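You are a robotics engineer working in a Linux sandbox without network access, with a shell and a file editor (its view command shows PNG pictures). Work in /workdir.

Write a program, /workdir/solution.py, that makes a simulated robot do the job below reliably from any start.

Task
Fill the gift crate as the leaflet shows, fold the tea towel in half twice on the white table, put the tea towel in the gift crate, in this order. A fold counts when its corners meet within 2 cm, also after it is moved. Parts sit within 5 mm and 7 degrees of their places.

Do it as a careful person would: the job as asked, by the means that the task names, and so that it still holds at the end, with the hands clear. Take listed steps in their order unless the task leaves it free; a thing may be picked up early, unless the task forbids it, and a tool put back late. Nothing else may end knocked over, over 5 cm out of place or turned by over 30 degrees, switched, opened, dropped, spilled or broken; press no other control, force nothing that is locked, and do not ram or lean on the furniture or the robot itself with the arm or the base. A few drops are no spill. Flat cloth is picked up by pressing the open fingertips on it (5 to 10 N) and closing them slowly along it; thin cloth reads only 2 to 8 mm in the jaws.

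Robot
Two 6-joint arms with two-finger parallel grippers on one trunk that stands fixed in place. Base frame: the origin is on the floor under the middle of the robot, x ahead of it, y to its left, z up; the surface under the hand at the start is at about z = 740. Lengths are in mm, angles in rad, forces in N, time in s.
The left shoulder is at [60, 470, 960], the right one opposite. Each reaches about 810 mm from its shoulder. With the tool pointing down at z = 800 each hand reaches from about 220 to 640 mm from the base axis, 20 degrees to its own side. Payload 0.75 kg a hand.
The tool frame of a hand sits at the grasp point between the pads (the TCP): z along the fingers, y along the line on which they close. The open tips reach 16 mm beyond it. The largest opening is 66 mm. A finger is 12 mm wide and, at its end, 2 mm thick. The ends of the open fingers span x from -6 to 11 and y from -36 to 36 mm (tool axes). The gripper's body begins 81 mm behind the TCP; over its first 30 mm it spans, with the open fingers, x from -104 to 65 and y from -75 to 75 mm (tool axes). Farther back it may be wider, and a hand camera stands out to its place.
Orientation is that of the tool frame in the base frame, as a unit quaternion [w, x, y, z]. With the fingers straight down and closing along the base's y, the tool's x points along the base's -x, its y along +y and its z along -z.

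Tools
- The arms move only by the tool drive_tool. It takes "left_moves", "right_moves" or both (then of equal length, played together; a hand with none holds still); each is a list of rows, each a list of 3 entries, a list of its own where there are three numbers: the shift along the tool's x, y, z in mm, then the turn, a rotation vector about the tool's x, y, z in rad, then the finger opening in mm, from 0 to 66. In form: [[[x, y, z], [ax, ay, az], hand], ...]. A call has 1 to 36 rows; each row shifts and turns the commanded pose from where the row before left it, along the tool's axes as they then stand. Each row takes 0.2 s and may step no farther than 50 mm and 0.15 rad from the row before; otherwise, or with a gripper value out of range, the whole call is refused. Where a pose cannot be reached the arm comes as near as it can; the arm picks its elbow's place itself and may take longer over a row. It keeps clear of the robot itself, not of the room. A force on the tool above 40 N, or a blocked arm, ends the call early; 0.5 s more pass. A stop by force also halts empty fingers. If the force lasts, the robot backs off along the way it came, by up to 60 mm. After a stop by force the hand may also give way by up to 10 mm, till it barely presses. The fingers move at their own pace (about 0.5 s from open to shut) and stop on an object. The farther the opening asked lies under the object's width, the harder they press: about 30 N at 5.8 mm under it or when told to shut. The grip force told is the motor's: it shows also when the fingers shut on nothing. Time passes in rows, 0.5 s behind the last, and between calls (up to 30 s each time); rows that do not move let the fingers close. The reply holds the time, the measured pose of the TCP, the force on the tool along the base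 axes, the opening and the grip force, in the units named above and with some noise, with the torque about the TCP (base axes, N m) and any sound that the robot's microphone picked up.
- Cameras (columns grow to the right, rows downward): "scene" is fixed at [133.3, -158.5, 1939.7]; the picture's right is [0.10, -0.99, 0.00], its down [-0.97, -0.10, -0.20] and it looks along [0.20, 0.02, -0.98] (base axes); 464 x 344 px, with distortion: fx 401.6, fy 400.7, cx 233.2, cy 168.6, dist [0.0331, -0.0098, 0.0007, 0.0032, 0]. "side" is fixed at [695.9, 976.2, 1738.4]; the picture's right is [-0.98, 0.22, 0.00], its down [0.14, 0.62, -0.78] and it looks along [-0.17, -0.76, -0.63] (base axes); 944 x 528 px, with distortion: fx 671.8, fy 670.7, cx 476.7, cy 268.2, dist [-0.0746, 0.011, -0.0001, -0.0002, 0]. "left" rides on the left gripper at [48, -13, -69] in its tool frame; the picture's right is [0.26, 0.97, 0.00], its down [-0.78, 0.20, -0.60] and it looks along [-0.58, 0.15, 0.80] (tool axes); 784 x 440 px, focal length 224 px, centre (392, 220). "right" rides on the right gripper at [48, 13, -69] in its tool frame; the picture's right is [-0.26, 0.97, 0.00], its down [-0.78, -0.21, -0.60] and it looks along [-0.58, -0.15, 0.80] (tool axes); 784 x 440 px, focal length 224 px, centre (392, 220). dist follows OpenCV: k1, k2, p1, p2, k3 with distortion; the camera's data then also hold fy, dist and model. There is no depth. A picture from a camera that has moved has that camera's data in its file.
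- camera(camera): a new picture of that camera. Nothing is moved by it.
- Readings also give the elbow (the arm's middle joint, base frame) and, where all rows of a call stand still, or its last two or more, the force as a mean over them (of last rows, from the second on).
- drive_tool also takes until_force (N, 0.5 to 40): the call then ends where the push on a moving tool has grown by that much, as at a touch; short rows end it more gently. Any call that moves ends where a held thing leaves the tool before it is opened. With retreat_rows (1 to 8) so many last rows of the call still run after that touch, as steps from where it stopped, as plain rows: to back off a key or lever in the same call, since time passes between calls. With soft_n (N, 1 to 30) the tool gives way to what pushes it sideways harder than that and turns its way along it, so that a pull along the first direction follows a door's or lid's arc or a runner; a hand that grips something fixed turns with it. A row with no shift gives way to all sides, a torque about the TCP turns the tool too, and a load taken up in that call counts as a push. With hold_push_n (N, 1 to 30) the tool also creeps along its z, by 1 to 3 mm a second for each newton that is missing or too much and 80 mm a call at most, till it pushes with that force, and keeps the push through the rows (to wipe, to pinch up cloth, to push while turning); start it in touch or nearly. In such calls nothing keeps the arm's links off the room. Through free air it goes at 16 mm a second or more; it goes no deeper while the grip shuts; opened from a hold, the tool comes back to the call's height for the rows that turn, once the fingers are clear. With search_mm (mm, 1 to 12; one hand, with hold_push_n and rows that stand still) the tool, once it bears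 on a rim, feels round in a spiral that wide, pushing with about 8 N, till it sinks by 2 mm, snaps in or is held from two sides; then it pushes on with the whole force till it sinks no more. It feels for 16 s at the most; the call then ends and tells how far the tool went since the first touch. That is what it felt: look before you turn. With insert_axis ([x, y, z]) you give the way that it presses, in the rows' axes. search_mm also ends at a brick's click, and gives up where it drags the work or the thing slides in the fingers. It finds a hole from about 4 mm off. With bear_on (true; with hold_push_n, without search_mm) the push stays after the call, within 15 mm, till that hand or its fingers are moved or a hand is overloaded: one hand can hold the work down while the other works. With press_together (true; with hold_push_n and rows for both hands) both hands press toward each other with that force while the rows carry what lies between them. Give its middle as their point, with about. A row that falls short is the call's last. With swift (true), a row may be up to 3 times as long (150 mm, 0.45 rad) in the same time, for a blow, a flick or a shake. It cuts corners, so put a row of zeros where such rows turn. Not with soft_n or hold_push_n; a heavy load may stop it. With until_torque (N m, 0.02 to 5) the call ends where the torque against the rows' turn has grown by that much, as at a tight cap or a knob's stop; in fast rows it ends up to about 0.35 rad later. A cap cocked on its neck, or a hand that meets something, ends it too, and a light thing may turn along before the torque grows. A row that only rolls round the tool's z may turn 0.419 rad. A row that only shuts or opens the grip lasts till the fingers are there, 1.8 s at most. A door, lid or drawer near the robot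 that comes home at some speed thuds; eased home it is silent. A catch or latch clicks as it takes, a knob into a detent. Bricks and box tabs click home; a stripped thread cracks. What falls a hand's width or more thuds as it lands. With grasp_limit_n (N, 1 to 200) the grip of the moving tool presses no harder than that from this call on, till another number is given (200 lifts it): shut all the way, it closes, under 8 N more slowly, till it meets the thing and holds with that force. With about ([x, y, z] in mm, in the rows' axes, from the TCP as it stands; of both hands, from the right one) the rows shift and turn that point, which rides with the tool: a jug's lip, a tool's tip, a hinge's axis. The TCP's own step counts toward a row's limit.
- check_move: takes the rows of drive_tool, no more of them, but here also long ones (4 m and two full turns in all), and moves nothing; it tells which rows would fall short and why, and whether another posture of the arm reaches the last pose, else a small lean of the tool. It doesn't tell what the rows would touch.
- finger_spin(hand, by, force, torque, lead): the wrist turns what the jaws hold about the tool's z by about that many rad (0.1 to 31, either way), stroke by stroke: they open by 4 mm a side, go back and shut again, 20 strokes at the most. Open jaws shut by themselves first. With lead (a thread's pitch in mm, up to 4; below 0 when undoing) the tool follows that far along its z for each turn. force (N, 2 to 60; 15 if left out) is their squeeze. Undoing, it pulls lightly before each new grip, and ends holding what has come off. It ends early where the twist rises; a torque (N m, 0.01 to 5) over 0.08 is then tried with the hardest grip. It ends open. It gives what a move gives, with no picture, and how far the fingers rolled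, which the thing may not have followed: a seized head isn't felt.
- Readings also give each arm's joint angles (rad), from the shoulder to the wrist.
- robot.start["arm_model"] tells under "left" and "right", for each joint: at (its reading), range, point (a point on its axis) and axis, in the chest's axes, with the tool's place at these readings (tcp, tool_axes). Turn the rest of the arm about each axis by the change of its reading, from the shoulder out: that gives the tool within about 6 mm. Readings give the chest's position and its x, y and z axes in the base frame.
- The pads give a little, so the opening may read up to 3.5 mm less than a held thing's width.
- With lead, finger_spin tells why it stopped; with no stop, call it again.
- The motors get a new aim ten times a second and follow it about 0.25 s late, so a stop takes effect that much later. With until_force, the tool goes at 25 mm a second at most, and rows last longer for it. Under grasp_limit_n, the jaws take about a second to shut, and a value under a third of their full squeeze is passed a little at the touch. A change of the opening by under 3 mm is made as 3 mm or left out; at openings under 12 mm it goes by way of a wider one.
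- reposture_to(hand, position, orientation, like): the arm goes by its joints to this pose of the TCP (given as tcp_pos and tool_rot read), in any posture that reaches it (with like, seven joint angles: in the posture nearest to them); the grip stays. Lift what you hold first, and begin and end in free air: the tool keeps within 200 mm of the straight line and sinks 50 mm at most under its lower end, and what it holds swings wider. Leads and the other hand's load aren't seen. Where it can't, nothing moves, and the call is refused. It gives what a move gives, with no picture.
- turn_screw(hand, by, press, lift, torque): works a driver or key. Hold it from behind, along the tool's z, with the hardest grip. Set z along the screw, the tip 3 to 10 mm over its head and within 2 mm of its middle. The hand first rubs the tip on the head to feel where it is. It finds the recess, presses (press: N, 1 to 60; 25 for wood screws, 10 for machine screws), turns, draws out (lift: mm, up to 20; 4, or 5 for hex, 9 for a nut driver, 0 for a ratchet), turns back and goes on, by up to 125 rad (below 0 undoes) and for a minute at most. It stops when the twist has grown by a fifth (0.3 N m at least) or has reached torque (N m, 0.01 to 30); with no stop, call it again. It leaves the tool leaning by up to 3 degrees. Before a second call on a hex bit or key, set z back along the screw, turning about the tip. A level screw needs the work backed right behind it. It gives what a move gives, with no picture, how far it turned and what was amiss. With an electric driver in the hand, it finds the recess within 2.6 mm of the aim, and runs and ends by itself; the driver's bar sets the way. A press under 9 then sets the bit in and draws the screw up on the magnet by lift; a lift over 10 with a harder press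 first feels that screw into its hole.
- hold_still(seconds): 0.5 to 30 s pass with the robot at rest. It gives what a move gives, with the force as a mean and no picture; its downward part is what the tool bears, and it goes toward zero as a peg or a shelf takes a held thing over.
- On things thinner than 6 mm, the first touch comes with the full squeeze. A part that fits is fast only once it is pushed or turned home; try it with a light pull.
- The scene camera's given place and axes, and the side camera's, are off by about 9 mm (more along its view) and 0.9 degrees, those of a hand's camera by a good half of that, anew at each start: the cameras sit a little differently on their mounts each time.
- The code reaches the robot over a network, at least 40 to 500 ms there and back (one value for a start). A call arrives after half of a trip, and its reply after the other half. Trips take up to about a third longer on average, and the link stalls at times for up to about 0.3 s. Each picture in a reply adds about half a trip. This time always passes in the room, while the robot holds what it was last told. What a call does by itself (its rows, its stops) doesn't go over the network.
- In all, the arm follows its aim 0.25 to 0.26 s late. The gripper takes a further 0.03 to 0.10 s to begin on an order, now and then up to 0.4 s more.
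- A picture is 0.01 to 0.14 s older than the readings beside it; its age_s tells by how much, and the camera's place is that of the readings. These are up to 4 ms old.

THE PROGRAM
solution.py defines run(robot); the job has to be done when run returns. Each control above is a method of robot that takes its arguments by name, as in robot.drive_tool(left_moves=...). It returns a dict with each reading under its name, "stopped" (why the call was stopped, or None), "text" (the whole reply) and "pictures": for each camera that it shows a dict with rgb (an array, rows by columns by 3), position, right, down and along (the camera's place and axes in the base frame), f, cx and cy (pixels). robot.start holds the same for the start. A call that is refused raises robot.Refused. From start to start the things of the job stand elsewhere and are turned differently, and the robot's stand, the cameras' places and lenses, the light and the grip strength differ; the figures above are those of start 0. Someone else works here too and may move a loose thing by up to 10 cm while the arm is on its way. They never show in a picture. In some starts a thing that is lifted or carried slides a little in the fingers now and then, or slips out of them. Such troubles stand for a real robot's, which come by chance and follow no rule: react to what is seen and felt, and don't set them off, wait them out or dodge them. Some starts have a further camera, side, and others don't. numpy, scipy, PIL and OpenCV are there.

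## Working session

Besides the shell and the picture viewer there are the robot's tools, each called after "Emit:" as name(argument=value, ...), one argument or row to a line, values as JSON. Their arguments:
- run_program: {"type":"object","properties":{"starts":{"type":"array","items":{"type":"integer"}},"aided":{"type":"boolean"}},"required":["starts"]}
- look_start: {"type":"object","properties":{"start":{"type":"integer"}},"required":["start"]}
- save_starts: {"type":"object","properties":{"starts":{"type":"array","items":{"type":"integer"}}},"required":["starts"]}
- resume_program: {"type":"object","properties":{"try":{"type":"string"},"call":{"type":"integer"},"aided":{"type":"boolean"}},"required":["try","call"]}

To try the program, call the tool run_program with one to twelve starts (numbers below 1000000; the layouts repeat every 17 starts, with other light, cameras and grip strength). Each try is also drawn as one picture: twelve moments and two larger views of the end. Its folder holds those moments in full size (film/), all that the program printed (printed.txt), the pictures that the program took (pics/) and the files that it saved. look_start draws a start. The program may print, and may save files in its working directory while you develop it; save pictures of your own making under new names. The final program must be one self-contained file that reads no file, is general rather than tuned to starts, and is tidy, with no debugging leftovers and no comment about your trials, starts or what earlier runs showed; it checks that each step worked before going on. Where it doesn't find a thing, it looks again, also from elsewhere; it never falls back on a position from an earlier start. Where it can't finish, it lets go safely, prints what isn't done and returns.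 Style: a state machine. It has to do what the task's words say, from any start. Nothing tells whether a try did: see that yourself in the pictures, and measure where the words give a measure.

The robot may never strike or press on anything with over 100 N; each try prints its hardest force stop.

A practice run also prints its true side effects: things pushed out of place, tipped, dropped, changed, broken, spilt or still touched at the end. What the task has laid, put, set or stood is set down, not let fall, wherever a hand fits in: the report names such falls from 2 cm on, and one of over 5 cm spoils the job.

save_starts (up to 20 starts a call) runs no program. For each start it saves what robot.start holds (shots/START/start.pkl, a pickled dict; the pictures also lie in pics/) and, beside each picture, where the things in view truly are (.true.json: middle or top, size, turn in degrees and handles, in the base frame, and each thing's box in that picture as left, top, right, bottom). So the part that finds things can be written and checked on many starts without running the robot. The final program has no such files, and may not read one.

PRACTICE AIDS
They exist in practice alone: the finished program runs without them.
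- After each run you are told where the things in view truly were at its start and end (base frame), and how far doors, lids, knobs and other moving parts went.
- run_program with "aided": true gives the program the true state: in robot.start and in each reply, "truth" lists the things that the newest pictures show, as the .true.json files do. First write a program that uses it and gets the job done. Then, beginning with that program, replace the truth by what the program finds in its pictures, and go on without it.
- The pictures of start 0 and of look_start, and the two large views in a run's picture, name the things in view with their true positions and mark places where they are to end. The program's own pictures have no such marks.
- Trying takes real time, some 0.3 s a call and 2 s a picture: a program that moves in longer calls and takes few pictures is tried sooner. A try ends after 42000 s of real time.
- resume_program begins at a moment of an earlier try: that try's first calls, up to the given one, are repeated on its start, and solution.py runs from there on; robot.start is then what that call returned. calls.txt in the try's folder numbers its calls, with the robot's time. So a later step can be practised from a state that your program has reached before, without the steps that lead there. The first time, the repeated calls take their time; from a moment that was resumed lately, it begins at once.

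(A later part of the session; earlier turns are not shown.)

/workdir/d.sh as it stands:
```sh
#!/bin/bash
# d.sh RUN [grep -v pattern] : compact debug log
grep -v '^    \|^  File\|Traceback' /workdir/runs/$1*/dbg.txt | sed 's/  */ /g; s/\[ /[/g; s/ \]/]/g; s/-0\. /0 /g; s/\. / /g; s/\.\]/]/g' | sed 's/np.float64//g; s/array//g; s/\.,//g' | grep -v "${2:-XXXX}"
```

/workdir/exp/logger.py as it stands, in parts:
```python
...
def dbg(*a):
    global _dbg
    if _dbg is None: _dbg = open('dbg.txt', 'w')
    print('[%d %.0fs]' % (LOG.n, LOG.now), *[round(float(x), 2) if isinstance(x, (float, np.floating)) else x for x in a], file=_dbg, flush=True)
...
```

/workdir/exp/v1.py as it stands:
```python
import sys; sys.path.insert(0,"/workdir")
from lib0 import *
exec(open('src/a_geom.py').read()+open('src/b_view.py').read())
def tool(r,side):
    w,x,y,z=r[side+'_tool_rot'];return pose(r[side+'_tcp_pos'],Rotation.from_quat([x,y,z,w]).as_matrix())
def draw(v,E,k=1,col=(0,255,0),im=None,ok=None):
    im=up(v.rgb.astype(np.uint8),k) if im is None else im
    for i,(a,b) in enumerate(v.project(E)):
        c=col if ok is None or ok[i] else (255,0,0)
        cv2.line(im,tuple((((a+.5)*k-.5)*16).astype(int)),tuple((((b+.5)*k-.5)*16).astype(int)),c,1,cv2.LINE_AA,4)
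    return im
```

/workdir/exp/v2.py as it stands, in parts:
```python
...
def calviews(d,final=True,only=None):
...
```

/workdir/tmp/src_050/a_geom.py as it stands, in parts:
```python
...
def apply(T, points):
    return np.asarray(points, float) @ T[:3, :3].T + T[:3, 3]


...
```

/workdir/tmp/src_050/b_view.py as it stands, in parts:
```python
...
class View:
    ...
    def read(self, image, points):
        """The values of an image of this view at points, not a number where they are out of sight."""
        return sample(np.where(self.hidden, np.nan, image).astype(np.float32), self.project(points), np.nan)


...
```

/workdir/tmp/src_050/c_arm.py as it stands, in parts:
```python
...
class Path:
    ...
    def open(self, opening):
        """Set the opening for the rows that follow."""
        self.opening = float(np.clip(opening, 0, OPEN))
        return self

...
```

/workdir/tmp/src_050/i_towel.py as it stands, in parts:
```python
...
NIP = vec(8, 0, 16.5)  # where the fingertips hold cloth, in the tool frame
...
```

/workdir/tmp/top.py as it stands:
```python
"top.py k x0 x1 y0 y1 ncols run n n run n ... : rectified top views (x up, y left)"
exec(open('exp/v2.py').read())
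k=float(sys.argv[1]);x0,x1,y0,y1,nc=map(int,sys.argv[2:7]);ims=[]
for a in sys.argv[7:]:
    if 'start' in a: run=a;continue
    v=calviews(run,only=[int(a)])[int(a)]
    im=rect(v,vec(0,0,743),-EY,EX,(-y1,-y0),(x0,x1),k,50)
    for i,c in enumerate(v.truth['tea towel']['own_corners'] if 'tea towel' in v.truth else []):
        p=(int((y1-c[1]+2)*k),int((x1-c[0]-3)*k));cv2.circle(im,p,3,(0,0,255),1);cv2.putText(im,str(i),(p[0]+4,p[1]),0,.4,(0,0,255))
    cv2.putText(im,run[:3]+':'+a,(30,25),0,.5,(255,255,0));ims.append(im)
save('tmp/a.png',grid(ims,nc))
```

View /workdir/tmp/a.png

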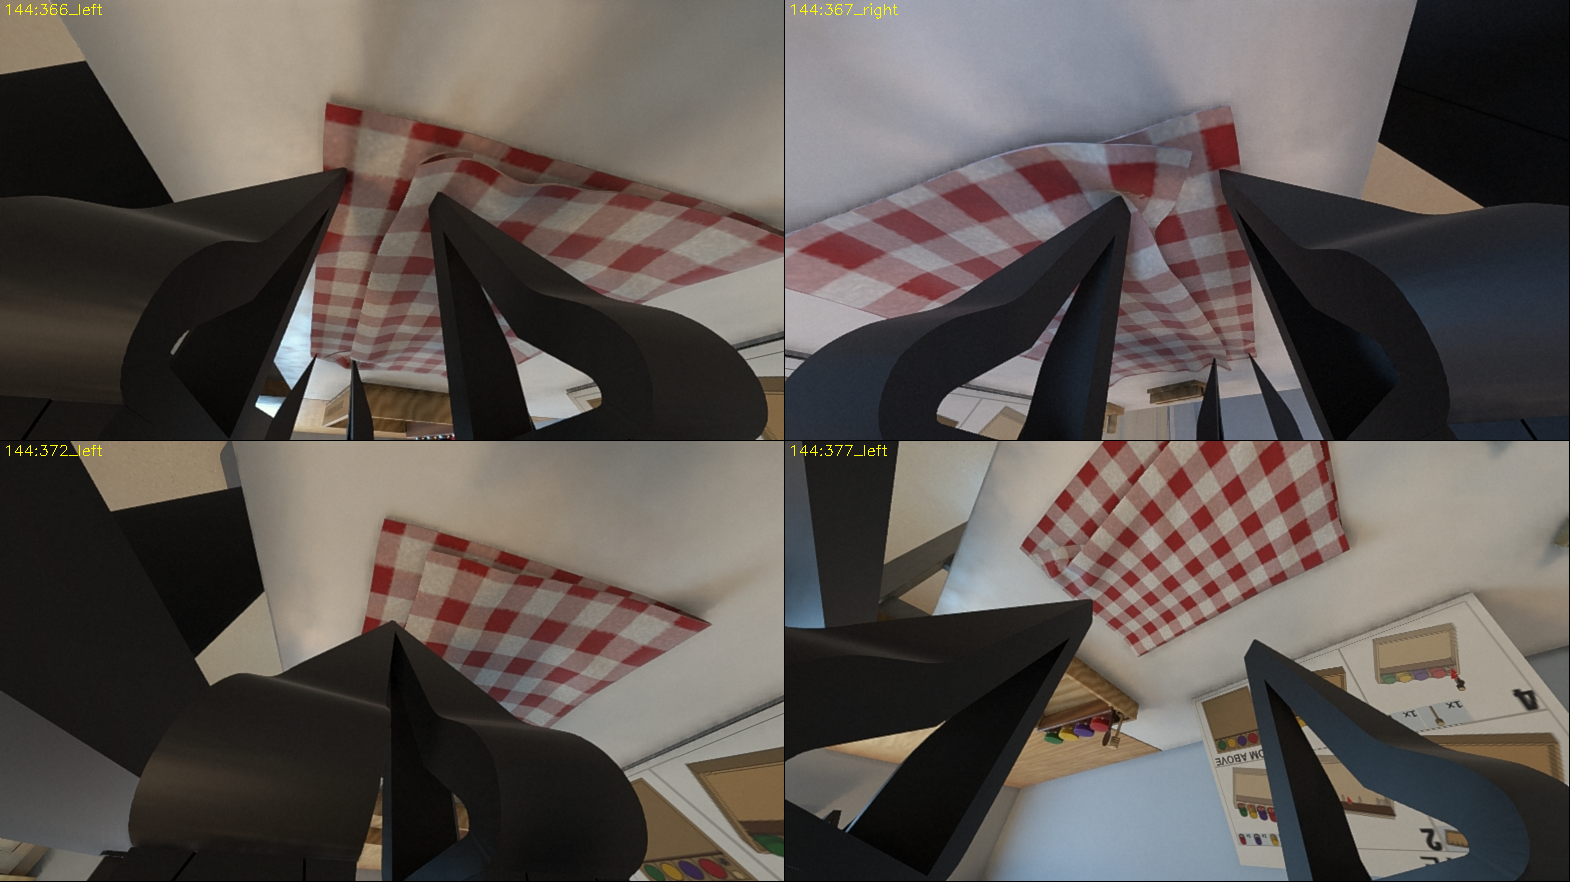

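```bash
cd /workdir && cat lib0.py | head -40; cat > tmp/f1.py <<'E'
"for each first fold: held corners relative to the nip at the hover picture, and the outcome"
exec(open('exp/v2.py').read())
import re
for run in sorted(glob.glob('runs/%s*'%sys.argv[1])):
    d=run.split('/')[-1];txt=open(run+'/dbg.txt').read().split('\n');jobs=[]
    for i,l in enumerate(txt):
        if 'F1 order' in l:
            o=[int(x) for x in l.split()[-4:]];cs=[int(re.match(r'\[(\d+)',m)[1]) for m in txt[i:i+12] if ' corner left' in m or ' corner right' in m][:2]
            res=[m for m in txt[i:i+16] if 'F1 unp' in m]
            var=[m for m in txt[:i] if 'VARIANT' in m];lf=[m for m in txt[:i] if 'lifted' in m][-1]
            if res and len(cs)==2: jobs.append((o,cs,res[0].split('unpinched')[1],var[-1].split()[3] if var else '',re.findall(r'lifted (\[.*?\])',lf)[0]))
    V=calviews(d,only=[c for j in jobs for c in j[1]])
    for o,cs,res,var,w in jobs:
        s=''
        for c,k,b in zip(cs,(o[1],o[2]),(o[0],o[3])):
            v=V[c];C=np.array(v.truth['tea towel']['own_corners'])+(3,-2,0);n=apply(v.tool,NIP)
            s+=' %s z%d'%((C[k]-n).round().astype(int),n[2]-740)
        print(d[-3:],cs[0],var,w,s,res)
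E
python3 tmp/f1.py 050
```

```text
import pickle, json, glob, numpy as np, cv2
def load(s):
    st=pickle.load(open(f'shots/{s}/start.pkl','rb'))
    th={}
    for f in sorted(glob.glob(f'shots/{s}/pics/*.true.json')):
        for t in json.load(open(f))['things']:
            th[t['name']+('_top' if 'top' in t else '')]=t
    return st,th
def save(n,im): cv2.imwrite(n,np.ascontiguousarray(im[...,::-1]) if im.ndim==3 else im)
def grid(ims,nc):
    h=max(i.shape[0] for i in ims);w=max(i.shape[1] for i in ims)
    nr=(len(ims)+nc-1)//nc
    o=np.zeros((h*nr,w*nc,3),np.uint8)
    for k,i in enumerate(ims):
        if i.ndim==2: i=np.dstack([i]*3)
        o[k//nc*h:k//nc*h+i.shape[0],k%nc*w:k%nc*w+i.shape[1]]=i
    return o
def runlog(d):
    out=[]
    with open(f'runs/{d}/log.pkl','rb') as f:
        while True:
            try: out.append(pickle.load(f))
            except EOFError: break
    return out
def views(d):
    "pictures with the last readings: list of (n, cam, pic, readings)"
    out=[];last=None
    for n,name,kw,r,t in runlog(d):
        if 'left_tcp_pos' in r: last=r
        for c,p in r['pictures'].items():
            out.append((n,c,dict(p,rgb=cv2.imread(f'runs/{d}/'+p['rgb'])[...,::-1].copy()),last))
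    return out
def rd(f): return cv2.imread(f)[...,::-1].copy()
def up(im,k): return cv2.resize(np.ascontiguousarray(im),None,fx=k,fy=k,interpolation=cv2.INTER_CUBIC if k>1 else cv2.INTER_AREA)
np.set_printoptions(precision=2, suppress=True, linewidth=200)
136 400 -0.4 [2.0, 2.2]  [ -5  17 -19] z23 [-15 -18   1] z24  left (-3, -11, 1) right (11, 7, 2)
136 633 0 [2.4, 2.4]  [-18  13  -5] z34 [ -9 -18 -17] z19  left (9, -13, 8) right (3, 14, 2)
137 501 -0.8 [1.9, 1.9]  [ -2  17 -18] z28 [-11 -20 -15] z24  left (26, -5, -9) right (7, 8, 2)
137 964 -0.4 [2.2, 2.2]  [ -7  14 -15] z32 [ -2 -20 -19] z33  left (1, -18, 2) right (13, 6, 3)
138 409 0 [2.2, 2.0]  [ -6  18 -13] z19 [-11 -21 -16] z23  left (3, -9, 1) right (2, 5, 4)
138 694 -0.8 [2.0, 2.4]  [ -8  16 -17] z32 [  0 -21   7] z24  left (1, -3, 1) right (13, 1, 10)
139 425 -0.4 [2.2, 1.6]  [-18  12  -7] z30 [ -8 -18 -15] z31  left (7, -11, 4) right (14, 13, 1)
140 447 -0.8 [2.0, 2.0]  [-10  18 -12] z27 [-12 -25 -17] z28  left (3, -3, 0) right (1, 1, 2)
140 727 -0.4 [2.3, 2.0]  [ -8  16 -15] z31 [-11 -20 -18] z28  left (2, -13, -3) right (-1, 7, 0)
141 467 0 [2.3, 2.3]  [ -5  13 -16] z31 [ -7 -24 -13] z29  left (-5, -17, -4) right (1, 3, 2)
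141 642 -0.8 [2.3, 2.3]  [-12  13 -11] z31 [-11 -14   8] z28  left (8, -13, 2) right (19, 16, 17)
142 420 -0.4 [2.1, 2.1]  [  5  20 -18] z19 [ 12 -26 -15] z20  left (11, -5, -4) right (42, 7, -4)
142 570 0 [2.5, 2.3]  [ -5  17 -14] z29 [ -3 -19 -17] z22  left (7, -15, 2) right (17, 19, 2)
143 655 -0.8 [1.9, 2.2]  [ -6  16 -16] z32 [ -5 -25 -16] z19  left (2, -1, 2) right (5, 3, 2)
143 930 -0.4 [1.9, 1.9]  [-7 -6  2] z32 [ -4 -25 -14] z30  left (20, -22, 12) right (-3, 14, 5)
144 361 0 [2.2, 1.4]  [-16  14  -8] z29 [-10 -17 -18] z30  left (55, -7, 2) right (15, 7, 2)
144 513 -0.8 [2.2, 2.0]  [-11  17 -15] z30 [-14 -18   3] z27  left (2, -12, 2) right (17, 1, 5)
144 687 -0.8 [2.2, 2.0]  [-12  19 -15] z24 [ -7 -19 -15] z21  left (1, -11, 2) right (11, 7, 2)
145 726 -0.4 [2.1, 2.1]  [ -3  22 -16] z20 [-10 -18 -16] z22  left (1, -4, 2) right (3, 2, 2)
145 959 0 [2.1, 2.1]  [-15  17  -7] z20 [  7 -20  -3] z22  left (14, -12, 7) right (52, 4, 1)
146 367 -0.8 [2.0, 2.2]  [ -4  22 -13] z30 [ -5 -20 -18] z22  left (5, -10, 2) right (6, 2, 3)
146 544 -0.4 [2.2, 2.0]  [ -2  21 -14] z30 [ -8 -18   3] z30  left (-1, -10, 2) right (1, 8, 6)
147 400 0 [1.9, 1.9]  [ -3  17 -18] z30 [-10 -25 -14] z24  left (3, -12, 0) right (8, 0, 3)
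147 819 -0.8 [1.9, 2.2]  [ -8  22 -13] z32 [ -1 -25 -16] z31  left (1, -10, 2) right (47, 5, -2)
```

```bash
cd /workdir && ./d.sh 050_start142 ' off \|route' | awk -F'[][ ]' '$2>=598 && $2<=628' | cut -c1-250; ./d.sh 050_start147 ' off \|route' | awk -F'[][ ]' '$2>=428 && $2<=458' | grep -v aim | cut -c1-250; ls runs/050_start142/im | awk -F_ '$1>=600 && $1<=636' | tr '\n' ' ';  ls runs/050_start147/im | awk -F_ '$1>=430 && $1<=466' | tr '\n' ' '
```

```text
[601 1096s] pressed (2.8, 33.1, ([-6 -5 -1]), 11) (4.4, 33.3, ([-7 6 0]), 10) [567 141 742] [321 97 758] [311 98 742] [580 140 741]
[604 1099s] lifted [2.8, 4.1] [569 141 742] [329 102 787] [327 113 769] [582 140 741]
[604 1099s] == SECOND_FOLD
[605 1102s] drew [2.8, 4.1] [300 82 768] [318 -59 769] | [550 143 742] [299 100 782] [296 108 763] [563 143 741]
[606 1102s] corner None True [552 137] -124 9 true [-2 6 2]
[606 1102s] corner None True [576 -61] 136 8 true [-13 204 1]
[606 1102s] F2 low [257, 259] left (-13, 0, 1) right (3, -8, 20)
[607 1106s] drew [2.8, 4.1] [256 77 850] [272 -65 848] | [461 136 743] [255 95 864] [253 103 844] [475 136 741]
[608 1106s] corner None True [461 135] -118 6 true [0 1 3]
[608 1106s] corner None True [487 -65] 139 9 true [-12 201 1]
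[608 1106s] F2 bite 38.94
[608 1106s] F2 bite 37.52
[609 1110s] drew [2.8, 4.4] [380 95 800] [398 -45 798] | [462 136 742] [378 113 813] [376 121 793] [475 136 741]
[609 1110s] aim ('left', ([408 100 744]), -83, 21) ('right', ([428 -42 744]), 97, 28)
[611 1111s] corner left True [465 138] -121 5 true [1 -1 3]
[612 1111s] corner right True [496 -66] 135 8 true [-21 202 1]
[612 1111s] aim ('left', ([431 104 744]), -82, 21) ('right', ([454 -42 744]), 98, 28)
[616 1116s] F2 set [482 134 748] [429 122 763] [428 129 743] [489 133 741] L2 (-7, 1, 7) L3 (-60, -11, 22) L4 (-61, -4, 2) max 64
[618 1120s] F2 opened L2 (-7, 3, 11) L3 (-33, -10, 19) L4 (-53, 2, 27) max 59
[622 1130s] patted 0.0 0.0 [494 135 751] [466 126 756] [458 136 766] [501 132 741] L2 (-7, 3, 10) L3 (-35, -6, 15) L4 (-43, 4, 25) max 49
[625 1138s] patted 0.0 0.0 [495 135 751] [467 127 753] [467 139 758] [503 132 741] L2 (-8, 3, 10) L3 (-36, -5, 12) L4 (-36, 7, 17) max 40
[627 1143s] FOLDED [156 213] [495 135 751] [467 127 753] [467 139 758] [503 132 741] L2 (-8, 3, 10) L3 (-36, -5, 12) L4 (-36, 7, 17) max 40
[431 739s] pressed (8.3, 25.2, ([-6 -6 -0]), 10) (5.4, 5.9, ([-5 5 -1]), 10) [337 82 753] [581 120 743] [571 117 744] [324 78 758]
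[434 747s] lifted [6.4, 5.4] [335 96 779] [583 120 743] [573 117 744] [333 83 788]
[434 747s] == SECOND_FOLD
[435 749s] drew [6.4, 5.4] [307 74 769] [315 -72 770] | [310 94 776] [569 110 743] [558 108 743] [305 84 783]
[436 749s] corner None True [568 110] -135 6 true [1 0 3]
[436 749s] corner None True [573 -93] 139 3 true [-15 201 3]
[436 749s] F2 low [264, 259] left (-11, -2, 0) right (-6, -10, 7)
[437 752s] drew [6.4, 5.4] [262 71 851] [270 -76 849] | [268 91 857] [480 110 742] [471 108 743] [259 81 865]
[438 752s] corner None True [476 110] -129 3 true [2 0 2]
[438 752s] corner None True [491 -91] 144 4 true [-21 199 3]
[438 752s] F2 bite 34.63
[438 752s] F2 bite 30.6
[439 757s] drew [6.4, 5.4] [396 75 800] [411 -65 798] | [402 95 804] [478 110 742] [469 108 743] [393 84 814]
[441 758s] corner left True [479 111] -132 3 true [-1 -1 2]
[442 758s] corner right True [498 -83] 151 2 true [-74 169 40]
[446 763s] F2 set [451 99 757] [482 113 743] [479 110 744] [443 90 763] L2 (-3, -3, 1) L3 (-39, -23, 20) L4 (-31, -14, 14) max 49
[448 767s] F2 opened L2 (-3, -3, 1) L3 (9, -11, 11) L4 (-25, 1, 8) max 36
[452 777s] patted 0.0 0.0 [459 120 750] [484 114 742] [481 112 743] [494 104 749] L2 (-3, -2, 1) L3 (10, -10, 7) L4 (-25, 6, 8) max 38
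[455 785s] patted 0.0 0.0 [461 125 744] [485 116 741] [482 114 743] [500 109 745] L2 (-3, -2, 2) L3 (15, -7, 4) L4 (-24, 9, 3) max 42
[457 790s] FOLDED [161 218] [461 125 744] [485 116 741] [482 114 743] [500 109 745] L2 (-3, -2, 2) L3 (15, -7, 4) L4 (-24, 9, 3) max 42
603_left.png 604_right.png 606_scene.png 608_scene.png 611_left.png 612_right.png 615_left.png 616_right.png 618_left.png 621_left.png 622_right.png 624_left.png 625_right.png 627_scene.png 629_left.png 631_left.png 633_left.png 635_left.png 433_left.png 434_right.png 436_scene.png 438_scene.png 441_left.png 442_right.png 445_left.png 446_right.png 448_left.png 451_left.png 452_right.png 454_left.png 455_right.png 457_scene.png 459_left.png 461_left.png 463_left.png 465_left.png 
```

```bash
cd /workdir && python3 tmp/crop.py 6 85 1.55 050_start142 603:12 611:12 615:12 618:12 621:12 631:12 050_start147 433:03 441:03 445:03 448:03 451:03 461:03 && cp tmp/a.png tmp/b.png; ./d.sh 050_start143 | grep -E 'lifted|F2 |portrait' | awk -F'[][ ]' '$2>=680 && $2<=722' | cut -c1-200;  ./d.sh 050_start146 | grep -E 'lifted|F2 |portrait' | awk -F'[][ ]' '$2>=570 && $2<=612' | cut -c1-200; ./d.sh 050_start138 | grep -E 'lifted|F2 |portrait' | awk -F'[][ ]' '$2>=720 && $2<=762' | cut -c1-200; ./d.sh 050_start139 | grep -E 'lifted|F2 |portrait' | awk -F'[][ ]' '$2>=450 && $2<=492' | cut -c1-200
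```

```text
[689 943s] lifted [8.0, 4.5] [333 49 774] [587 60 742] [587 60 744] [335 40 781]
[691 945s] F2 low [265, 262] left (0, 0, 1) right (1, -9, 7)
[693 948s] F2 bite 30.68
[693 948s] F2 bite 32.4
[701 956s] F2 set [448 49 750] [488 57 741] [489 57 743] [452 42 756] L2 (1, 0, 2) L3 (-36, -15, 15) L4 (-40, -8, 9) max 42
[703 959s] F2 opened L2 (0, 0, 2) L3 (-5, -12, 17) L4 (-11, -6, 18) max 21
[721 991s] portrait
[579 865s] lifted [2.9, 4.4] [318 76 793] [567 117 742] [556 120 742] [322 82 804]
[581 867s] F2 low [263, 260] left (-11, 3, 0) right (3, 7, 10)
[583 870s] F2 bite 33.39
[583 870s] F2 bite 42.91
[591 879s] F2 set [436 94 768] [475 107 743] [465 110 742] [441 103 773] L2 (-10, 3, -1) L3 (-34, -4, 30) L4 (-39, -13, 25) max 48
[593 882s] F2 opened L2 (-11, 4, 0) L3 (-7, -5, 2) L4 (-16, -1, 8) max 17
[611 915s] portrait
[729 1060s] lifted [2.4, 4.9] [584 134 745] [331 109 777] [335 115 795] [583 131 746]
[731 1062s] F2 low [253, 258] left (-8, 0, 1) right (6, 8, 18)
[733 1064s] F2 bite 44.51
[733 1064s] F2 bite 37.44
[741 1073s] F2 set [475 132 745] [427 119 752] [433 127 770] [469 131 750] L2 (-6, -1, 5) L3 (-42, -5, 25) L4 (-48, -13, 7) max 50
[743 1076s] F2 opened L2 (-6, 0, 1) L3 (-1, -6, 8) L4 (-7, 0, 12) max 13
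[761 1108s] portrait
[460 605s] lifted [2.6, 4.2] [334 79 788] [584 113 745] [569 114 748] [338 75 789]
[462 606s] F2 low [258, 266] left (-15, 1, 2) right (4, -3, 1)
[464 609s] F2 bite 37.58
[464 609s] F2 bite 37.45
[472 616s] F2 set [436 100 760] [472 117 743] [460 120 743] [440 95 763] L2 (-12, 3, 0) L3 (-32, -22, 20) L4 (-36, -17, 17) max 43
[474 619s] F2 opened L2 (-12, 3, -1) L3 (-7, -14, 0) L4 (-14, 1, 6) max 17
[492 650s] portrait
```

View /workdir/tmp/b.png

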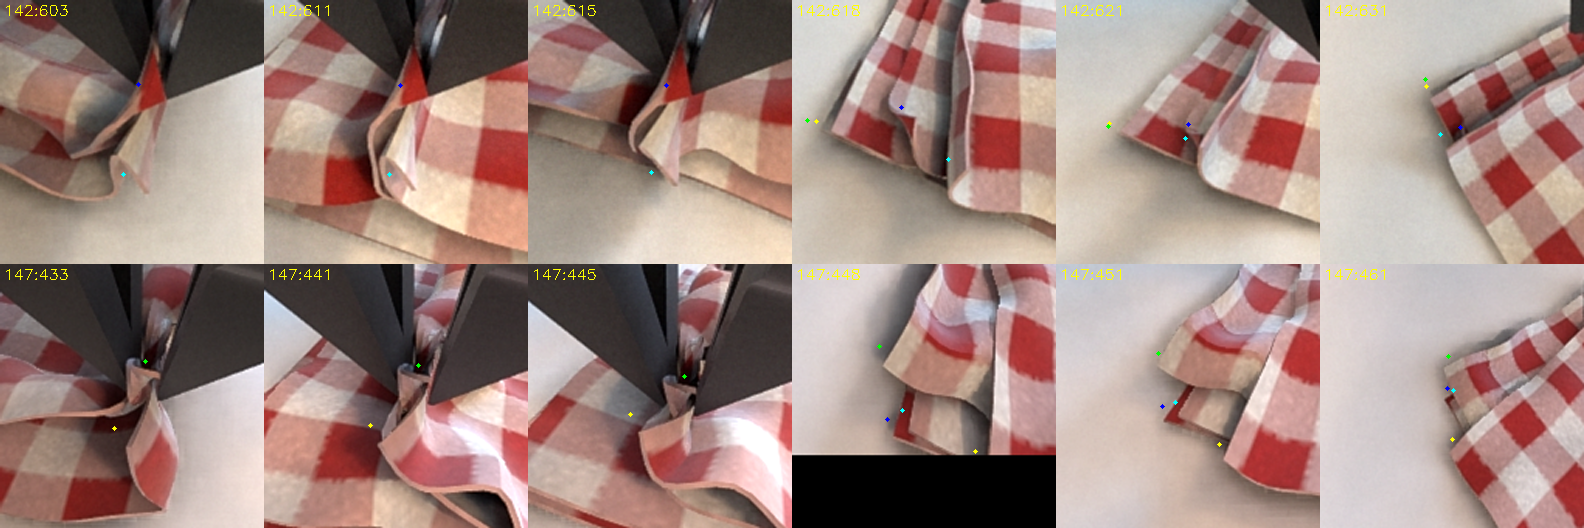

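```bash
cd /workdir
for s in 140 143 145; do grep -E 'portrait|FOLDED' runs/050_start$s/dbg.txt | cut -c1-40; done; python3 tmp/top.py 2.2 230 520 -230 230 2 050_start140 463 050_start143 671
```

```text
[461 694s] FOLDED [213. 303.] [ 269. -15
[464 701s]   portrait
[516 792s] FOLDED [147. 204.] [452.  93.
[525 807s]   portrait
[525 807s] == TAKE_FOLDED
[741 1178s] FOLDED [207. 297.] [287. 136
[744 1185s]   portrait
[795 1274s] FOLDED [164. 208.] [478.  76
[804 1289s]   portrait
[804 1289s] == TAKE_FOLDED
[839 1345s]   portrait
[669 904s] FOLDED [215. 303.] [ 352. -19
[672 910s]   portrait
[712 978s] FOLDED [150. 215.] [483.  57.
[721 991s]   portrait
[721 991s] == TAKE_FOLDED
[944 1355s] FOLDED [207. 304.] [ 342. -1
[947 1362s]   portrait
[998 1444s] FOLDED [154. 203.] [509.  17
[1007 1457s]   portrait
[1007 1457s] == TAKE_FOLDED
[1042 1508s]   portrait
[740 874s] FOLDED [210. 303.] [ 271. -15
[743 880s]   portrait
[794 958s] FOLDED [152. 213.] [471.  76.
[803 970s]   portrait
[803 970s] == TAKE_FOLDED
[973 1219s] FOLDED [207. 300.] [ 320. -1
[976 1225s]   portrait
[1028 1303s] FOLDED [152. 205.] [442.  5
[1037 1314s]   portrait
[1037 1314s] == TAKE_FOLDED
[1072 1357s]   portrait
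```

View /workdir/tmp/a.png

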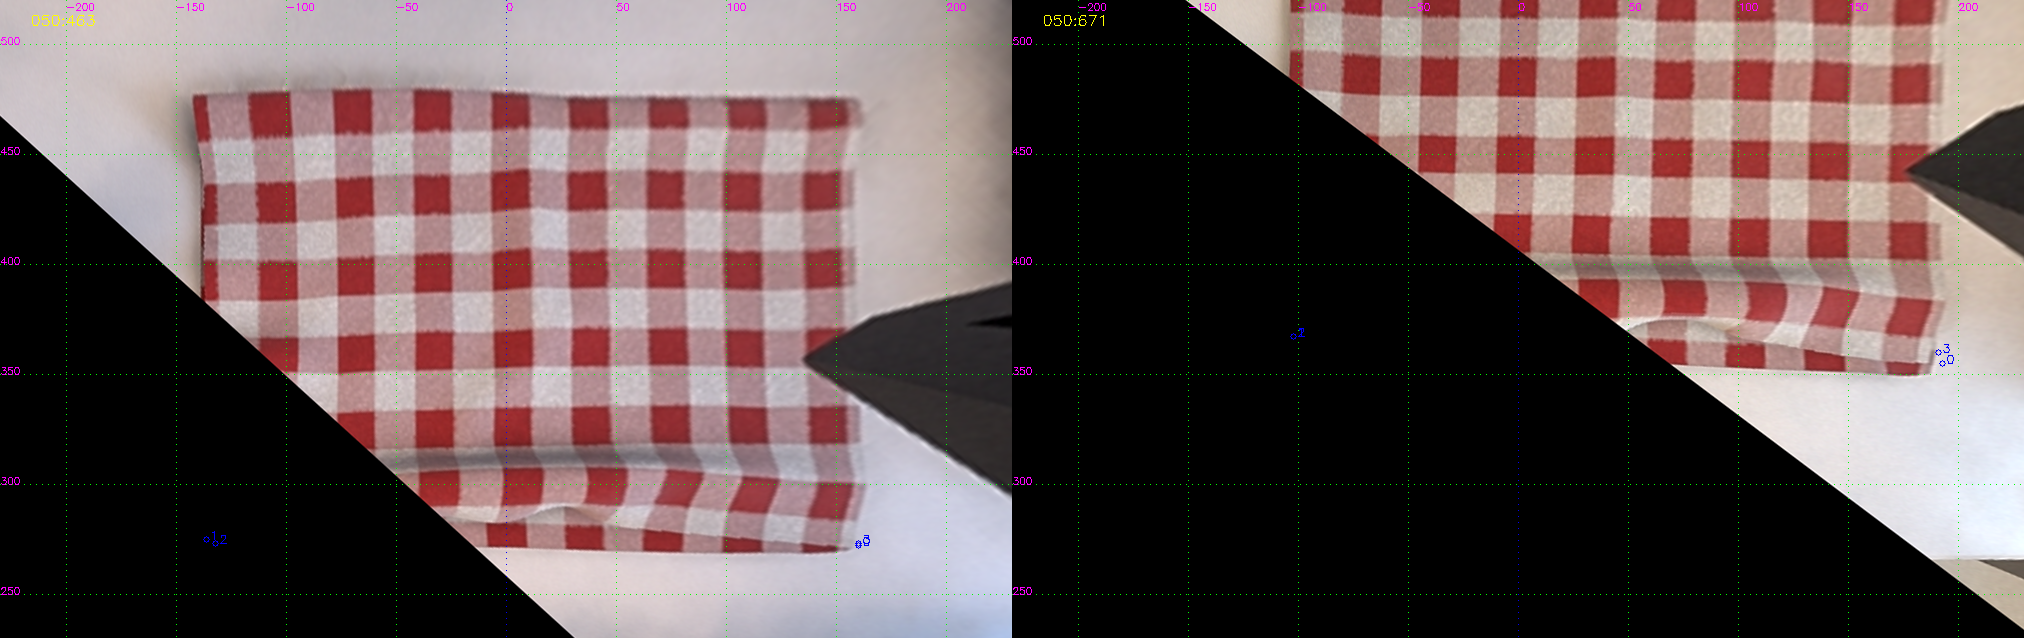

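```bash
cd /workdir && sed -n 1,125p src/b_view.py; grep -n "def " src/g_bench.py src/d_rig.py src/f_plan.py src/a_geom.py | cut -c1-150
```

```text
# --------------------------------------------------------------------------
# Pictures, and fitting the edges of a model to them
# --------------------------------------------------------------------------

TABLE = 740.0
# Direction (degrees) in the plane of log red and log blue over green, its tolerance, and full strength.
HUES = {"red": (2, 13, 0.7), "purple": (66, 18, 0.5), "yellow": (-83, 11, 0.6), "green": (-148, 25, 0.4),
        "wood": (-50, 24, 0.24), "cream": (-80, 35, 0.14)}


def camera_pose(picture):
    axes = np.column_stack([picture["right"], picture["down"], picture["along"]])
    return pose(picture["position"], Rotation.from_matrix(axes).as_matrix())


def sample(image, pixels, outside=0):
    """Bilinear lookup of an image at an array of pixel places."""
    flat = np.clip(np.nan_to_num(pixels), -1e4, 1e4).astype(np.float32).reshape(-1, 2)
    padded = np.pad(flat, ((0, 512 - len(flat) % 512), (0, 0))).reshape(-1, 512, 2)
    values = cv2.remap(image, padded, None, cv2.INTER_LINEAR, borderValue=(outside,) * 4)
    values = values.reshape((-1,) + image.shape[2:])[:len(flat)]
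    return values.reshape(np.shape(pixels)[:-1] + image.shape[2:])


class View:
    """A picture with its camera. `hidden` marks what the robot itself covers."""

    def __init__(self, picture, T=None, tints=None):
        self.tints = [] if tints is None else tints  # how white has looked in this camera's pictures
        self.rgb = np.asarray(picture["rgb"], np.float32)
        self.T = camera_pose(picture) if T is None else T
        self.focal = vec(picture["f"], picture.get("fy", picture["f"]))
        self.centre = vec(picture["cx"], picture["cy"]) - 0.5
        self.dist = np.asarray(picture.get("dist", np.zeros(5)), float)
        self.hidden = np.zeros(self.rgb.shape[:2], np.uint8)

    @property
    def eye(self):
        return self.T[:3, 3]

    def project(self, points):
        c = (np.asarray(points, float) - self.eye) @ self.T[:3, :3]
        u = np.clip(c[..., :2] / np.maximum(c[..., 2:], 1e-3), -30, 30)
        if self.dist.any():
            k1, k2, p1, p2, k3 = self.dist
            x, y = u[..., :1], u[..., 1:]
            r = np.minimum(x * x + y * y, 1.5)
            skew = np.concatenate([2 * p1 * x * y + p2 * (r + 2 * x * x),
                                   p1 * (r + 2 * y * y) + 2 * p2 * x * y], -1)
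            u = u * (1 + r * (k1 + r * (k2 + r * k3))) + skew
        return u * self.focal + self.centre

    def rays(self, pixels):
        u = (np.asarray(pixels, float) - self.centre) / self.focal
        if self.dist.any():
            u = cv2.undistortPoints(u.reshape(-1, 1, 2), np.eye(3), self.dist).reshape(u.shape)
        return unit(np.concatenate([u, np.ones_like(u[..., :1])], -1) @ self.T[:3, :3].T)

    def on_plane(self, pixels, point, normal=UP):
        d = self.rays(pixels)
        return self.eye + d * (((point - self.eye) @ normal) / (d @ normal))[..., None]

    def on_level(self, pixels, z):
        return self.on_plane(pixels, z * UP)

    def shows(self, points):
        return sample(self.hidden, self.project(points), outside=255) == 0

    def cover(self, parts, margin=0):
        """A mask of the pixels that convex parts take up."""
        mask = np.zeros_like(self.hidden)
        for part in parts:
            depth = (part - self.eye) @ self.T[:3, 2] - 8
            front, back = depth > 0, depth <= 0
            share = depth[front, None] / (depth[front, None] - depth[back])
            cuts = part[front, None] + share[..., None] * (part[back] - part[front, None])
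            if front.any():
                pixels = self.project(np.vstack([part[front], cuts.reshape(-1, 3)]))
                hull = cv2.convexHull(np.round(pixels).astype(np.int32))
                cv2.fillConvexPoly(mask, hull, 255)
                cv2.polylines(mask, [hull], True, 255, 2 * margin + 1)
        return mask

    def shades(self):
        """Log colours, counted from the white of the table."""
        spots = floor_plan((260, -250), (620, 400), 6, TABLE).reshape(-1, 3)
        colours = sample(self.rgb, self.project(spots[self.shows(spots)]))
        if len(colours) < 500:
            colours = self.rgb[self.hidden == 0][::20]
        palest = colours.min(1)
        white = np.median(colours[palest >= np.percentile(palest, 65)], 0)
        self.tints.append(np.log((white + 1) / (white[1] + 1)))
        usual = np.median(self.tints, 0)
        white = (white[1] + 1) * np.exp(np.clip(self.tints[-1], usual - 0.05, usual + 0.05))
        return np.log(cv2.GaussianBlur(self.rgb, (0, 0), 0.6) / white + np.float32(0.04))

    def likeness(self, colour, where=...):
        """For each pixel, from 0 to 1, how much it has one of the HUES."""
        (hue, width, strength), shades = HUES[colour], self.shades[where]
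        red, blue = (shades[..., i] - shades[..., 1] for i in (0, 2))
        off = abs(wrap(np.arctan2(blue, red) - hue * DEG)) / DEG
        return ramp(off, 1.6 * width, width) * ramp(np.hypot(red, blue), 0.4 * strength, strength)

    def read(self, image, points):
        """The values of an image of this view at points, not a number where they are out of sight."""
        return sample(np.where(self.hidden, np.nan, image).astype(np.float32), self.project(points), np.nan)


def floor_plan(low, high, cell, z):
    """A level grid of points; the first index runs along x."""
    x, y = np.meshgrid(np.arange(low[0], high[0], cell), np.arange(low[1], high[1], cell), indexing="ij")
    return np.stack([x, y, np.full(x.shape, z)], -1).astype(float)


def behind_boxes(eye, points, boxes):
    """Which points are covered, seen from the eye, by axis-parallel boxes (low, high corner)."""
    boxes = np.asarray(boxes, float)
    d = (eye - points)[:, None] + 1e-9
    t0 = (boxes[:, 0] + 0.15 - points[:, None]) / d
    t1 = (boxes[:, 1] - 0.15 - points[:, None]) / d
    enter, leave = np.minimum(t0, t1).max(-1), np.maximum(t0, t1).min(-1)
    return ((enter < leave) & (leave > 0) & (enter < 1)).any(1)
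src/g_bench.py:11:def near(T, reach):
src/g_bench.py:15:def at_floor(grid, points):
src/g_bench.py:20:def standing(T, z=TABLE):
src/g_bench.py:24:def table_edges(view):
src/g_bench.py:35:    def __init__(self, robot):
src/g_bench.py:44:    def crate(self):
src/g_bench.py:47:    def other(self, arm):
src/g_bench.py:50:    def nearest(self, point):
src/g_bench.py:53:    def resting(self, model, T):
src/g_bench.py:63:    def forget(self, part):
src/g_bench.py:67:    def load(self, arm):
src/g_bench.py:70:    def things(self, without=None):
src/g_bench.py:79:    def obstacles(self, without=None):
src/g_bench.py:82:    def surroundings(self, arm):
src/g_bench.py:89:    def free_space(self, things):
src/g_bench.py:97:    def way(self, arm, T, opening=None):
src/g_bench.py:100:    def go(self, arm, T, opening=None):
src/g_bench.py:103:    def aside(self, arm):
src/g_bench.py:107:    def park(self):
src/g_bench.py:110:    def make_way(self, arm, T, reach):
src/g_bench.py:114:    def squeeze(self, arm, opening):
src/g_bench.py:117:    def withdraw(self, arm, d, step=12.0):
src/g_bench.py:121:    def peek(self, arm, point, distance, yaw=0.0, lean=0.25):
src/g_bench.py:125:    def mark(self, model, view, fit):
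src/g_bench.py:129:    def recognise(self, view, model, shift=4.0, turn=0.015):
src/g_bench.py:139:    def observe(self, view, first=None):
src/g_bench.py:147:    def views(self, last=None):
src/g_bench.py:159:    def search(self, find):
src/g_bench.py:168:    def acquire(self, arm, model, find, distance):
src/g_bench.py:185:    def locate_crate(self):
src/g_bench.py:187:        def weigh(view, fit):
src/g_bench.py:208:    def follow_crate(self):
src/g_bench.py:219:    def masked(self, view, without=None, models=()):
src/g_bench.py:230:    def towel_pixels(self, view):
src/g_bench.py:238:    def towel_points(self, view, area=WORK_AREA, cell=CELL, z=TABLE + 2):
src/g_bench.py:243:    def look_at_crate(self, arm):
src/g_bench.py:259:    def check_load(self, part, *views):
src/d_rig.py:12:    def __init__(self, size):
src/d_rig.py:19:    def __init__(self, place, yaw):
src/d_rig.py:23:    def placed(self, error):
src/d_rig.py:27:    def pose(self):
src/d_rig.py:34:    def __init__(self):
src/d_rig.py:37:    def register(self, owner, spread):
src/d_rig.py:42:    def landmark(self, T, z=TABLE):
src/d_rig.py:45:    def add(self, owners, residual):
src/d_rig.py:51:    def linearise(self, fact, index, x):
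src/d_rig.py:57:    def solve(self):
src/d_rig.py:74:def whitener(info, vague, noise):
src/d_rig.py:89:    def __init__(self, robot):
src/d_rig.py:99:    def anchor(self, arm):
src/d_rig.py:104:    def seat_camera(self, view, scale=0.3):
src/d_rig.py:118:    def view(self, arm, picture, alone=False):
src/d_rig.py:134:    def look(self, arm=None, alone=False):
src/d_rig.py:139:    def sighted(self, view, mark, fit):
src/d_rig.py:147:        def residual(camera_error, mark_error):
src/d_rig.py:153:    def run(self, *paths, **options):
src/d_rig.py:189:    def align(self, arm):
src/d_rig.py:198:    def settle(self, *arms, within=1.5, tries=2):
src/d_rig.py:207:    def move(self, *paths, **options):
src/f_plan.py:14:    def __init__(self, point, yaw, lean, width, cost=0.0, final=True, depth=6.0):
src/f_plan.py:21:    def fits(self, width):
src/f_plan.py:25:def lying_grips(model, points, yaws, width, depth):
src/f_plan.py:37:    def __init__(self, name, model, home, entry, turns, grips, wobble=0.012):
src/f_plan.py:49:def leaflet_parts():
src/f_plan.py:83:def backed(T, distance):
src/f_plan.py:87:def reachable(arm, T, d):
src/f_plan.py:93:def cheapest(options):
src/f_plan.py:98:def access(arm, part, T, grip, opening, obstacles, heap=()):
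src/f_plan.py:124:def accesses(arm, part, T, obstacles, heap, placing):
src/f_plan.py:131:def meeting(part, giver, held, taker, grip):
src/f_plan.py:149:def handover(part, giver, picks, taker, placings):
src/f_plan.py:162:def route(arm, T, opening, load, obstacles):
src/f_plan.py:166:    def room(tool):
src/f_plan.py:170:    def raised(tool, z):
src/f_plan.py:192:def side_look(arm, tool, obstacles):
src/f_plan.py:194:    def cost(T):
src/f_plan.py:201:def gaze(arm, point, distance, yaw=0.0, lean=0.25):
src/a_geom.py:29:def vec(*v):
src/a_geom.py:33:def norm(v):
src/a_geom.py:37:def unit(v):
src/a_geom.py:42:def wrap(angle, period=2 * math.pi):
src/a_geom.py:46:def ramp(x, zero, one):
src/a_geom.py:50:def heading(v):
src/a_geom.py:54:def toward(angle):
src/a_geom.py:58:def at_height(p, z):
src/a_geom.py:62:def rot(v):
src/a_geom.py:66:def rotvec(R):
src/a_geom.py:70:def pose(p=(0, 0, 0), R=np.eye(3)):
src/a_geom.py:76:def level(p, yaw=0.0):
src/a_geom.py:80:def twist(x):
src/a_geom.py:84:def inv(T):
src/a_geom.py:88:def apply(T, points):
src/a_geom.py:92:def shifted(T, d):
src/a_geom.py:96:def nudged(T, x):
src/a_geom.py:101:def gap(A, B):
src/a_geom.py:106:def downward(yaw, lean=0.0, lean_to=None):
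src/a_geom.py:112:def tool_yaw(T):
src/a_geom.py:118:def box(lo, hi):
src/a_geom.py:122:def cylinder(radius, low, high, sides=16):
src/a_geom.py:127:def ellipsoid(radii, height):
src/a_geom.py:132:def pieces(a, b, length):
src/a_geom.py:142:    def __init__(self, *parts):
src/a_geom.py:156:    def silhouette(self, index, eye):
src/a_geom.py:163:    def distance(self, points, far):
src/a_geom.py:171:def clearance(solid, T, others, far=30.0):
```

```bash
cd /workdir && sed -n 1,150p src/c_arm.py; grep -n "STAND\|^ROOM" -A2 src/e_models.py src/f_plan.py src/g_bench.py | head -40
```

```text
# --------------------------------------------------------------------------
# The arms: kinematics, shape, and the error between reading and true pose
# --------------------------------------------------------------------------

OPEN = 66.0
TIP = vec(3, 0, 16)  # middle of the fingertips in the tool frame
FLANGE = np.array([[0.0, 0, 1], [0, 1, 0], [-1, 0, 0]])

# One finger in the tool frame, y counted from its pad: straight edges and convex parts.
FINGER_EDGES = [((-2.1, 0.33, 14.7), (-23.6, 6.3, -44.7)), ((7.0, 0.1, 17.95), (-0.2, 0.0, 17.7)),
                ((14.9, 14.75, -12.0), (8.9, 2.35, 17.2)), ((8.0, 2.2, -21.9), (11.3, 4.2, -39.6)),
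                ((11.5, 5.9, -50.95), (2.0, 6.2, -50.75))]
FINGER_PARTS = [
    [(8, 0, 18), (-1, 0, 18), (9, 2, 17), (-1, 2, 17), (15, 15, -12), (-12, 15, -12),
     (19, 4, -37), (20, 24, -37), (-26, 7, -50), (-26, 25, -50)],
    [(x, y, z) for x, z in ((20, -36), (28, -44), (30, -50), (19, -80), (-26, -50), (-26, -80)) for y in (5, 27)]]
# The rest of the hand: rail, housing, camera and wrist.
PALM_PARTS = [box((-32, -75, -111), (24, 75, -81)),
              [(x, y, z) for x, z in ((-104, -97), (-114, -119), (-68, -138), (-32, -134), (-32, -108))
               for y in (-25, 25)],
              box((24, -22, -92), (65, 22, -68)), box((-38, -38, -220), (38, 38, -111))]
PALM = np.vstack(PALM_PARTS)

# Joint zeros, place and tilt of the arm's foot, and the camera's seat: how far each may be off.
ARM_SPREAD = np.r_[vec(0.8, 0.7, 0.7, 2.5, 1.8, 2.5) * DEG, 7, 7, 7, vec(0.15, 0.15) * DEG,
                   3.5, 3.5, 3.5, vec(0.35, 0.35, 0.35) * DEG]
# How far each joint trails its command, and what a stretched arm adds to that.
FRICTION = vec(2.4, 4.0, 6.6, 3.0, 4.0, 1.8) / 1000
STRETCH_FRICTION = vec(0, 9.7, 0, 0, 0, 0) / 1000
STRETCH_SAG = vec(0, 17, 11, 0, 0, 0) / 1000


class Arm:
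    def __init__(self, side, start):
        model = start["arm_model"][side]
        self.side = side
        self.outward = 1 if side == "left" else -1
        self.signs = vec(-self.outward, 1, 1, -self.outward, 1, -self.outward)
        points = np.array(model["point"])
        self.shoulder = points[1] + start["chest position"]
        self.upper, self.fore = norm(points[3] - points[1]), norm(points[5] - points[3])
        self.length = norm(model["tcp"] - points[5])
        self.limits = np.delete(np.array(model["range"]), 2, 0)
        at = np.delete(model["at"], 2) * self.signs
        elbow = points[3] - points[1]
        self.crook = math.atan2(elbow @ toward(at[0]), elbow[2]) - at[1]
        self.error = np.zeros(len(ARM_SPREAD))
        self.read(start)
        self.seat = inv(self.reading) @ camera_pose(start["pictures"][side])
        self.opening = min(self.width, OPEN)
        self.rest()

    def rest(self):
        """Take it that the arm is told to stay where it is."""
        self.command, self.aim = self.reading, self.solve(self.reading)
        self.trim, self.play = np.zeros(6), np.zeros(6)

    def read(self, reply):
        w, x, y, z = reply[self.side + "_tool_rot"]
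        self.reading = pose(reply[self.side + "_tcp_pos"], Rotation.from_quat([x, y, z, w]).as_matrix())
        self.joints = np.delete(reply[self.side + "_joint angles"], 2) * self.signs
        self.force = np.array(reply[self.side + "_force"])
        self.width, self.grasp = reply[self.side + "_width"], reply[self.side + "_grasp_force"]

    def links(self, q):
        """Elbow, wrist and tool pose for joint angles."""
        R = rot(q[0] * UP)
        elbow = self.shoulder + R @ rot((q[1] + self.crook) * EY)[:, 2] * self.upper
        R = R @ rot((q[1] + q[2] - math.pi / 2) * EY)
        wrist = elbow + R[:, 0] * self.fore
        R = R @ rot(q[3] * EX) @ rot(q[4] * EY)
        return elbow, wrist, pose(wrist + R[:, 0] * self.length, R @ rot(q[5] * EX) @ FLANGE)

    def solve(self, T):
        """Joint angles for a tool pose as it is read, or for the nearest one in reach."""
        w = T[:3, 3] - T[:3, 2] * self.length - self.shoulder
        d, rise = min(max(norm(w), 100), self.upper + self.fore - 1), math.asin(w[2] / norm(w))
        lift = rise + math.acos((self.upper ** 2 + d * d - self.fore ** 2) / (2 * self.upper * d))
        pitch = math.acos((self.fore ** 2 + d * d - self.upper ** 2) / (2 * self.fore * d)) - rise
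        M = (rot(heading(w) * UP) @ rot(pitch * EY)).T @ T[:3, :3] @ FLANGE.T
        return vec(heading(w), math.pi / 2 - lift - self.crook, pitch + lift + self.crook,
                   math.atan2(M[1, 0], -M[2, 0]), math.acos(min(1, M[0, 0])), math.atan2(M[0, 1], M[0, 2]))

    def foot(self, error):
        return pose(self.shoulder) @ twist(np.r_[error[6:11], 0]) @ pose(-self.shoulder)

    def deviation(self, q, error):
        """The motion that takes the pose read at these joint angles to the true one."""
        return self.foot(error) @ self.links(q + error[:6])[2] @ inv(self.links(q)[2])

    def joints_for(self, T):
        """The joint readings with which the tool is truly at T."""
        return self.solve(inv(self.foot(self.error)) @ T) - self.error[:6]

    def pose_at(self, q):
        return self.foot(self.error) @ self.links(q + self.error[:6])[2]

    def strain(self, T):
        """How awkward it is to hold the tool at T; infinite where it is out of easy reach."""
        spare = self.upper + self.fore - norm(T[:3, 3] - T[:3, 2] * self.length - self.shoulder - self.error[6:9])
        if not 8 < spare < 470:
            return math.inf
        q = self.joints_for(T)
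        if q[4] < 0.22 or (q < self.limits[:, 0] + 0.04).any() or (q > self.limits[:, 1] - 0.04).any():
            return math.inf
        return 3 * ramp(spare, 90, 8) ** 2 + 2 * ramp(q[4], 0.7, 0.22) ** 2 + (q[3] / 2) ** 2 + (q[5] / 3) ** 4

    def between(self, A, B, step, eased=False):
        """Poses after A up to B, about `step` mm apart, with the joints turning evenly and no hump on the way."""
        q0, q1 = self.joints_for(A), self.joints_for(B)

        def at(s):
            T = self.pose_at(q0 + (q1 - q0) * s)
            return shifted(T, (A[2, 3] + (B[2, 3] - A[2, 3]) * s - T[2, 3]) * UP)
        track = [at(s) for s in np.linspace(0, 1, 7)]
        effort = 6 * max(max(norm(g[:3]), 300 * norm(g[3:])) for g in map(gap, track, track[1:]))
        pace = np.ones(math.ceil(effort / step + 0.01))
        pace = np.r_[0.4, pace, 0.4] if eased else pace
        return [at(s) for s in pace.cumsum() / pace.sum()]

    @property
    def pose(self):
        return self.deviation(self.joints, self.error) @ self.reading

    @property
    def goal(self):
        """The true pose that the arm was last sent to."""
        return self.pose_at(self.aim)

    @property
    def camera(self):
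        return nudged(self.seat, self.error[11:])

    def parts(self):
        """Convex parts of the whole arm as it stands."""
        elbow, wrist, _ = self.links(self.joints)
        cube, T = box((-36,) * 3, (36,) * 3), self.pose
        return ([apply(T, part) for part in fingers(FINGER_PARTS, self.width) + PALM_PARTS]
                + [np.vstack([elbow + cube, end + cube]) for end in (wrist, self.shoulder)])


def fingers(shapes, width):
    """Shapes of one finger, placed for both fingers at an opening."""
    return [(np.array(shape) + EY * width / 2) * (1, side, 1) for side in (-1, 1) for shape in shapes]


@functools.lru_cache(None)
def hand(opening):
src/f_plan.py:77:ROOM = Solid(box((100, -1100, 600), (900, 600, TABLE)), box((-200, -800, 600), (160, 800, 852)),
src/f_plan.py-78-             box((815, -1100, 600), (950, 1100, 1500)), box((470, -1100, 1380), (950, 1100, 1500)))
src/f_plan.py:79:STAND = Solid(box((-200, -800, 600), (165, 800, 865)))
src/f_plan.py-80-MEETINGS = [vec(400, 0, 880), vec(360, -50, 880), vec(360, 50, 880)]
src/f_plan.py-81-
```

```bash
cd /workdir && python3 - <<'E'
import cv2,numpy as np
a=cv2.imread('shots/0/pics/000_side.png') if 0 else None
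import glob
fs=sorted(glob.glob('shots/*/pics/*side.png'));print(len(fs),fs[:20])
ims=[cv2.imread(f) for f in (fs[0],fs[3])]
cv2.imwrite('tmp/a.png',np.hstack([cv2.resize(i,(944,528)) for i in ims]))
E
cat tmp/cm.py | head -30
```

```text
20 ['shots/0/pics/000_side.png', 'shots/1/pics/000_side.png', 'shots/10/pics/000_side.png', 'shots/11/pics/000_side.png', 'shots/12/pics/000_side.png', 'shots/13/pics/000_side.png', 'shots/14/pics/000_side.png', 'shots/15/pics/000_side.png', 'shots/16/pics/000_side.png', 'shots/17/pics/000_side.png', 'shots/18/pics/000_side.png', 'shots/19/pics/000_side.png', 'shots/2/pics/000_side.png', 'shots/3/pics/000_side.png', 'shots/4/pics/000_side.png', 'shots/5/pics/000_side.png', 'shots/6/pics/000_side.png', 'shots/7/pics/000_side.png', 'shots/8/pics/000_side.png', 'shots/9/pics/000_side.png']
exec(open('exp/v2.py').read())
D=pickle.load(open('runs/029_start0/cm.pkl','rb'));st=load(0)[0];L=Arm('left',st)
names=['f1','f2','f3','f4','rail','hous','cam','wrist'];H=hand(66);S=[Solid(p) for p in H.parts]
res=[];body=[]
for PL,PR,t in D:
    m=re.search(r"\(row (\d+): ([^;]*);",t)
    k=int(m[1])-1 if m else len(PL);why=m[2] if m else 'ok'
    if PR is not None:
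        if 'other arm' not in why or k<2: continue
        T=PL[k];c=sorted((clearance(a,T,[(b,PR[0])],200),names[i],names[j]) for i,a in enumerate(S) for j,b in enumerate(S))
        res.append((round(c[0][0]),c[0][1]+'-'+c[0][2]))
    else: body.append((why[-10:],PL[min(k,len(PL)-1)][:3,3].round().astype(int).tolist(),round(clearance(H,PL[min(k,len(PL)-1)],[(STAND,pose())],200))))
print(len(res));print(sorted(res)[::-1][:50]);print(np.percentile([r[0] for r in res],[0,10,25,50,75,90]))
print(sorted([b for b in body if 'body' in b[0]],key=lambda b:b[1][2]*1000+b[1][1]))
```

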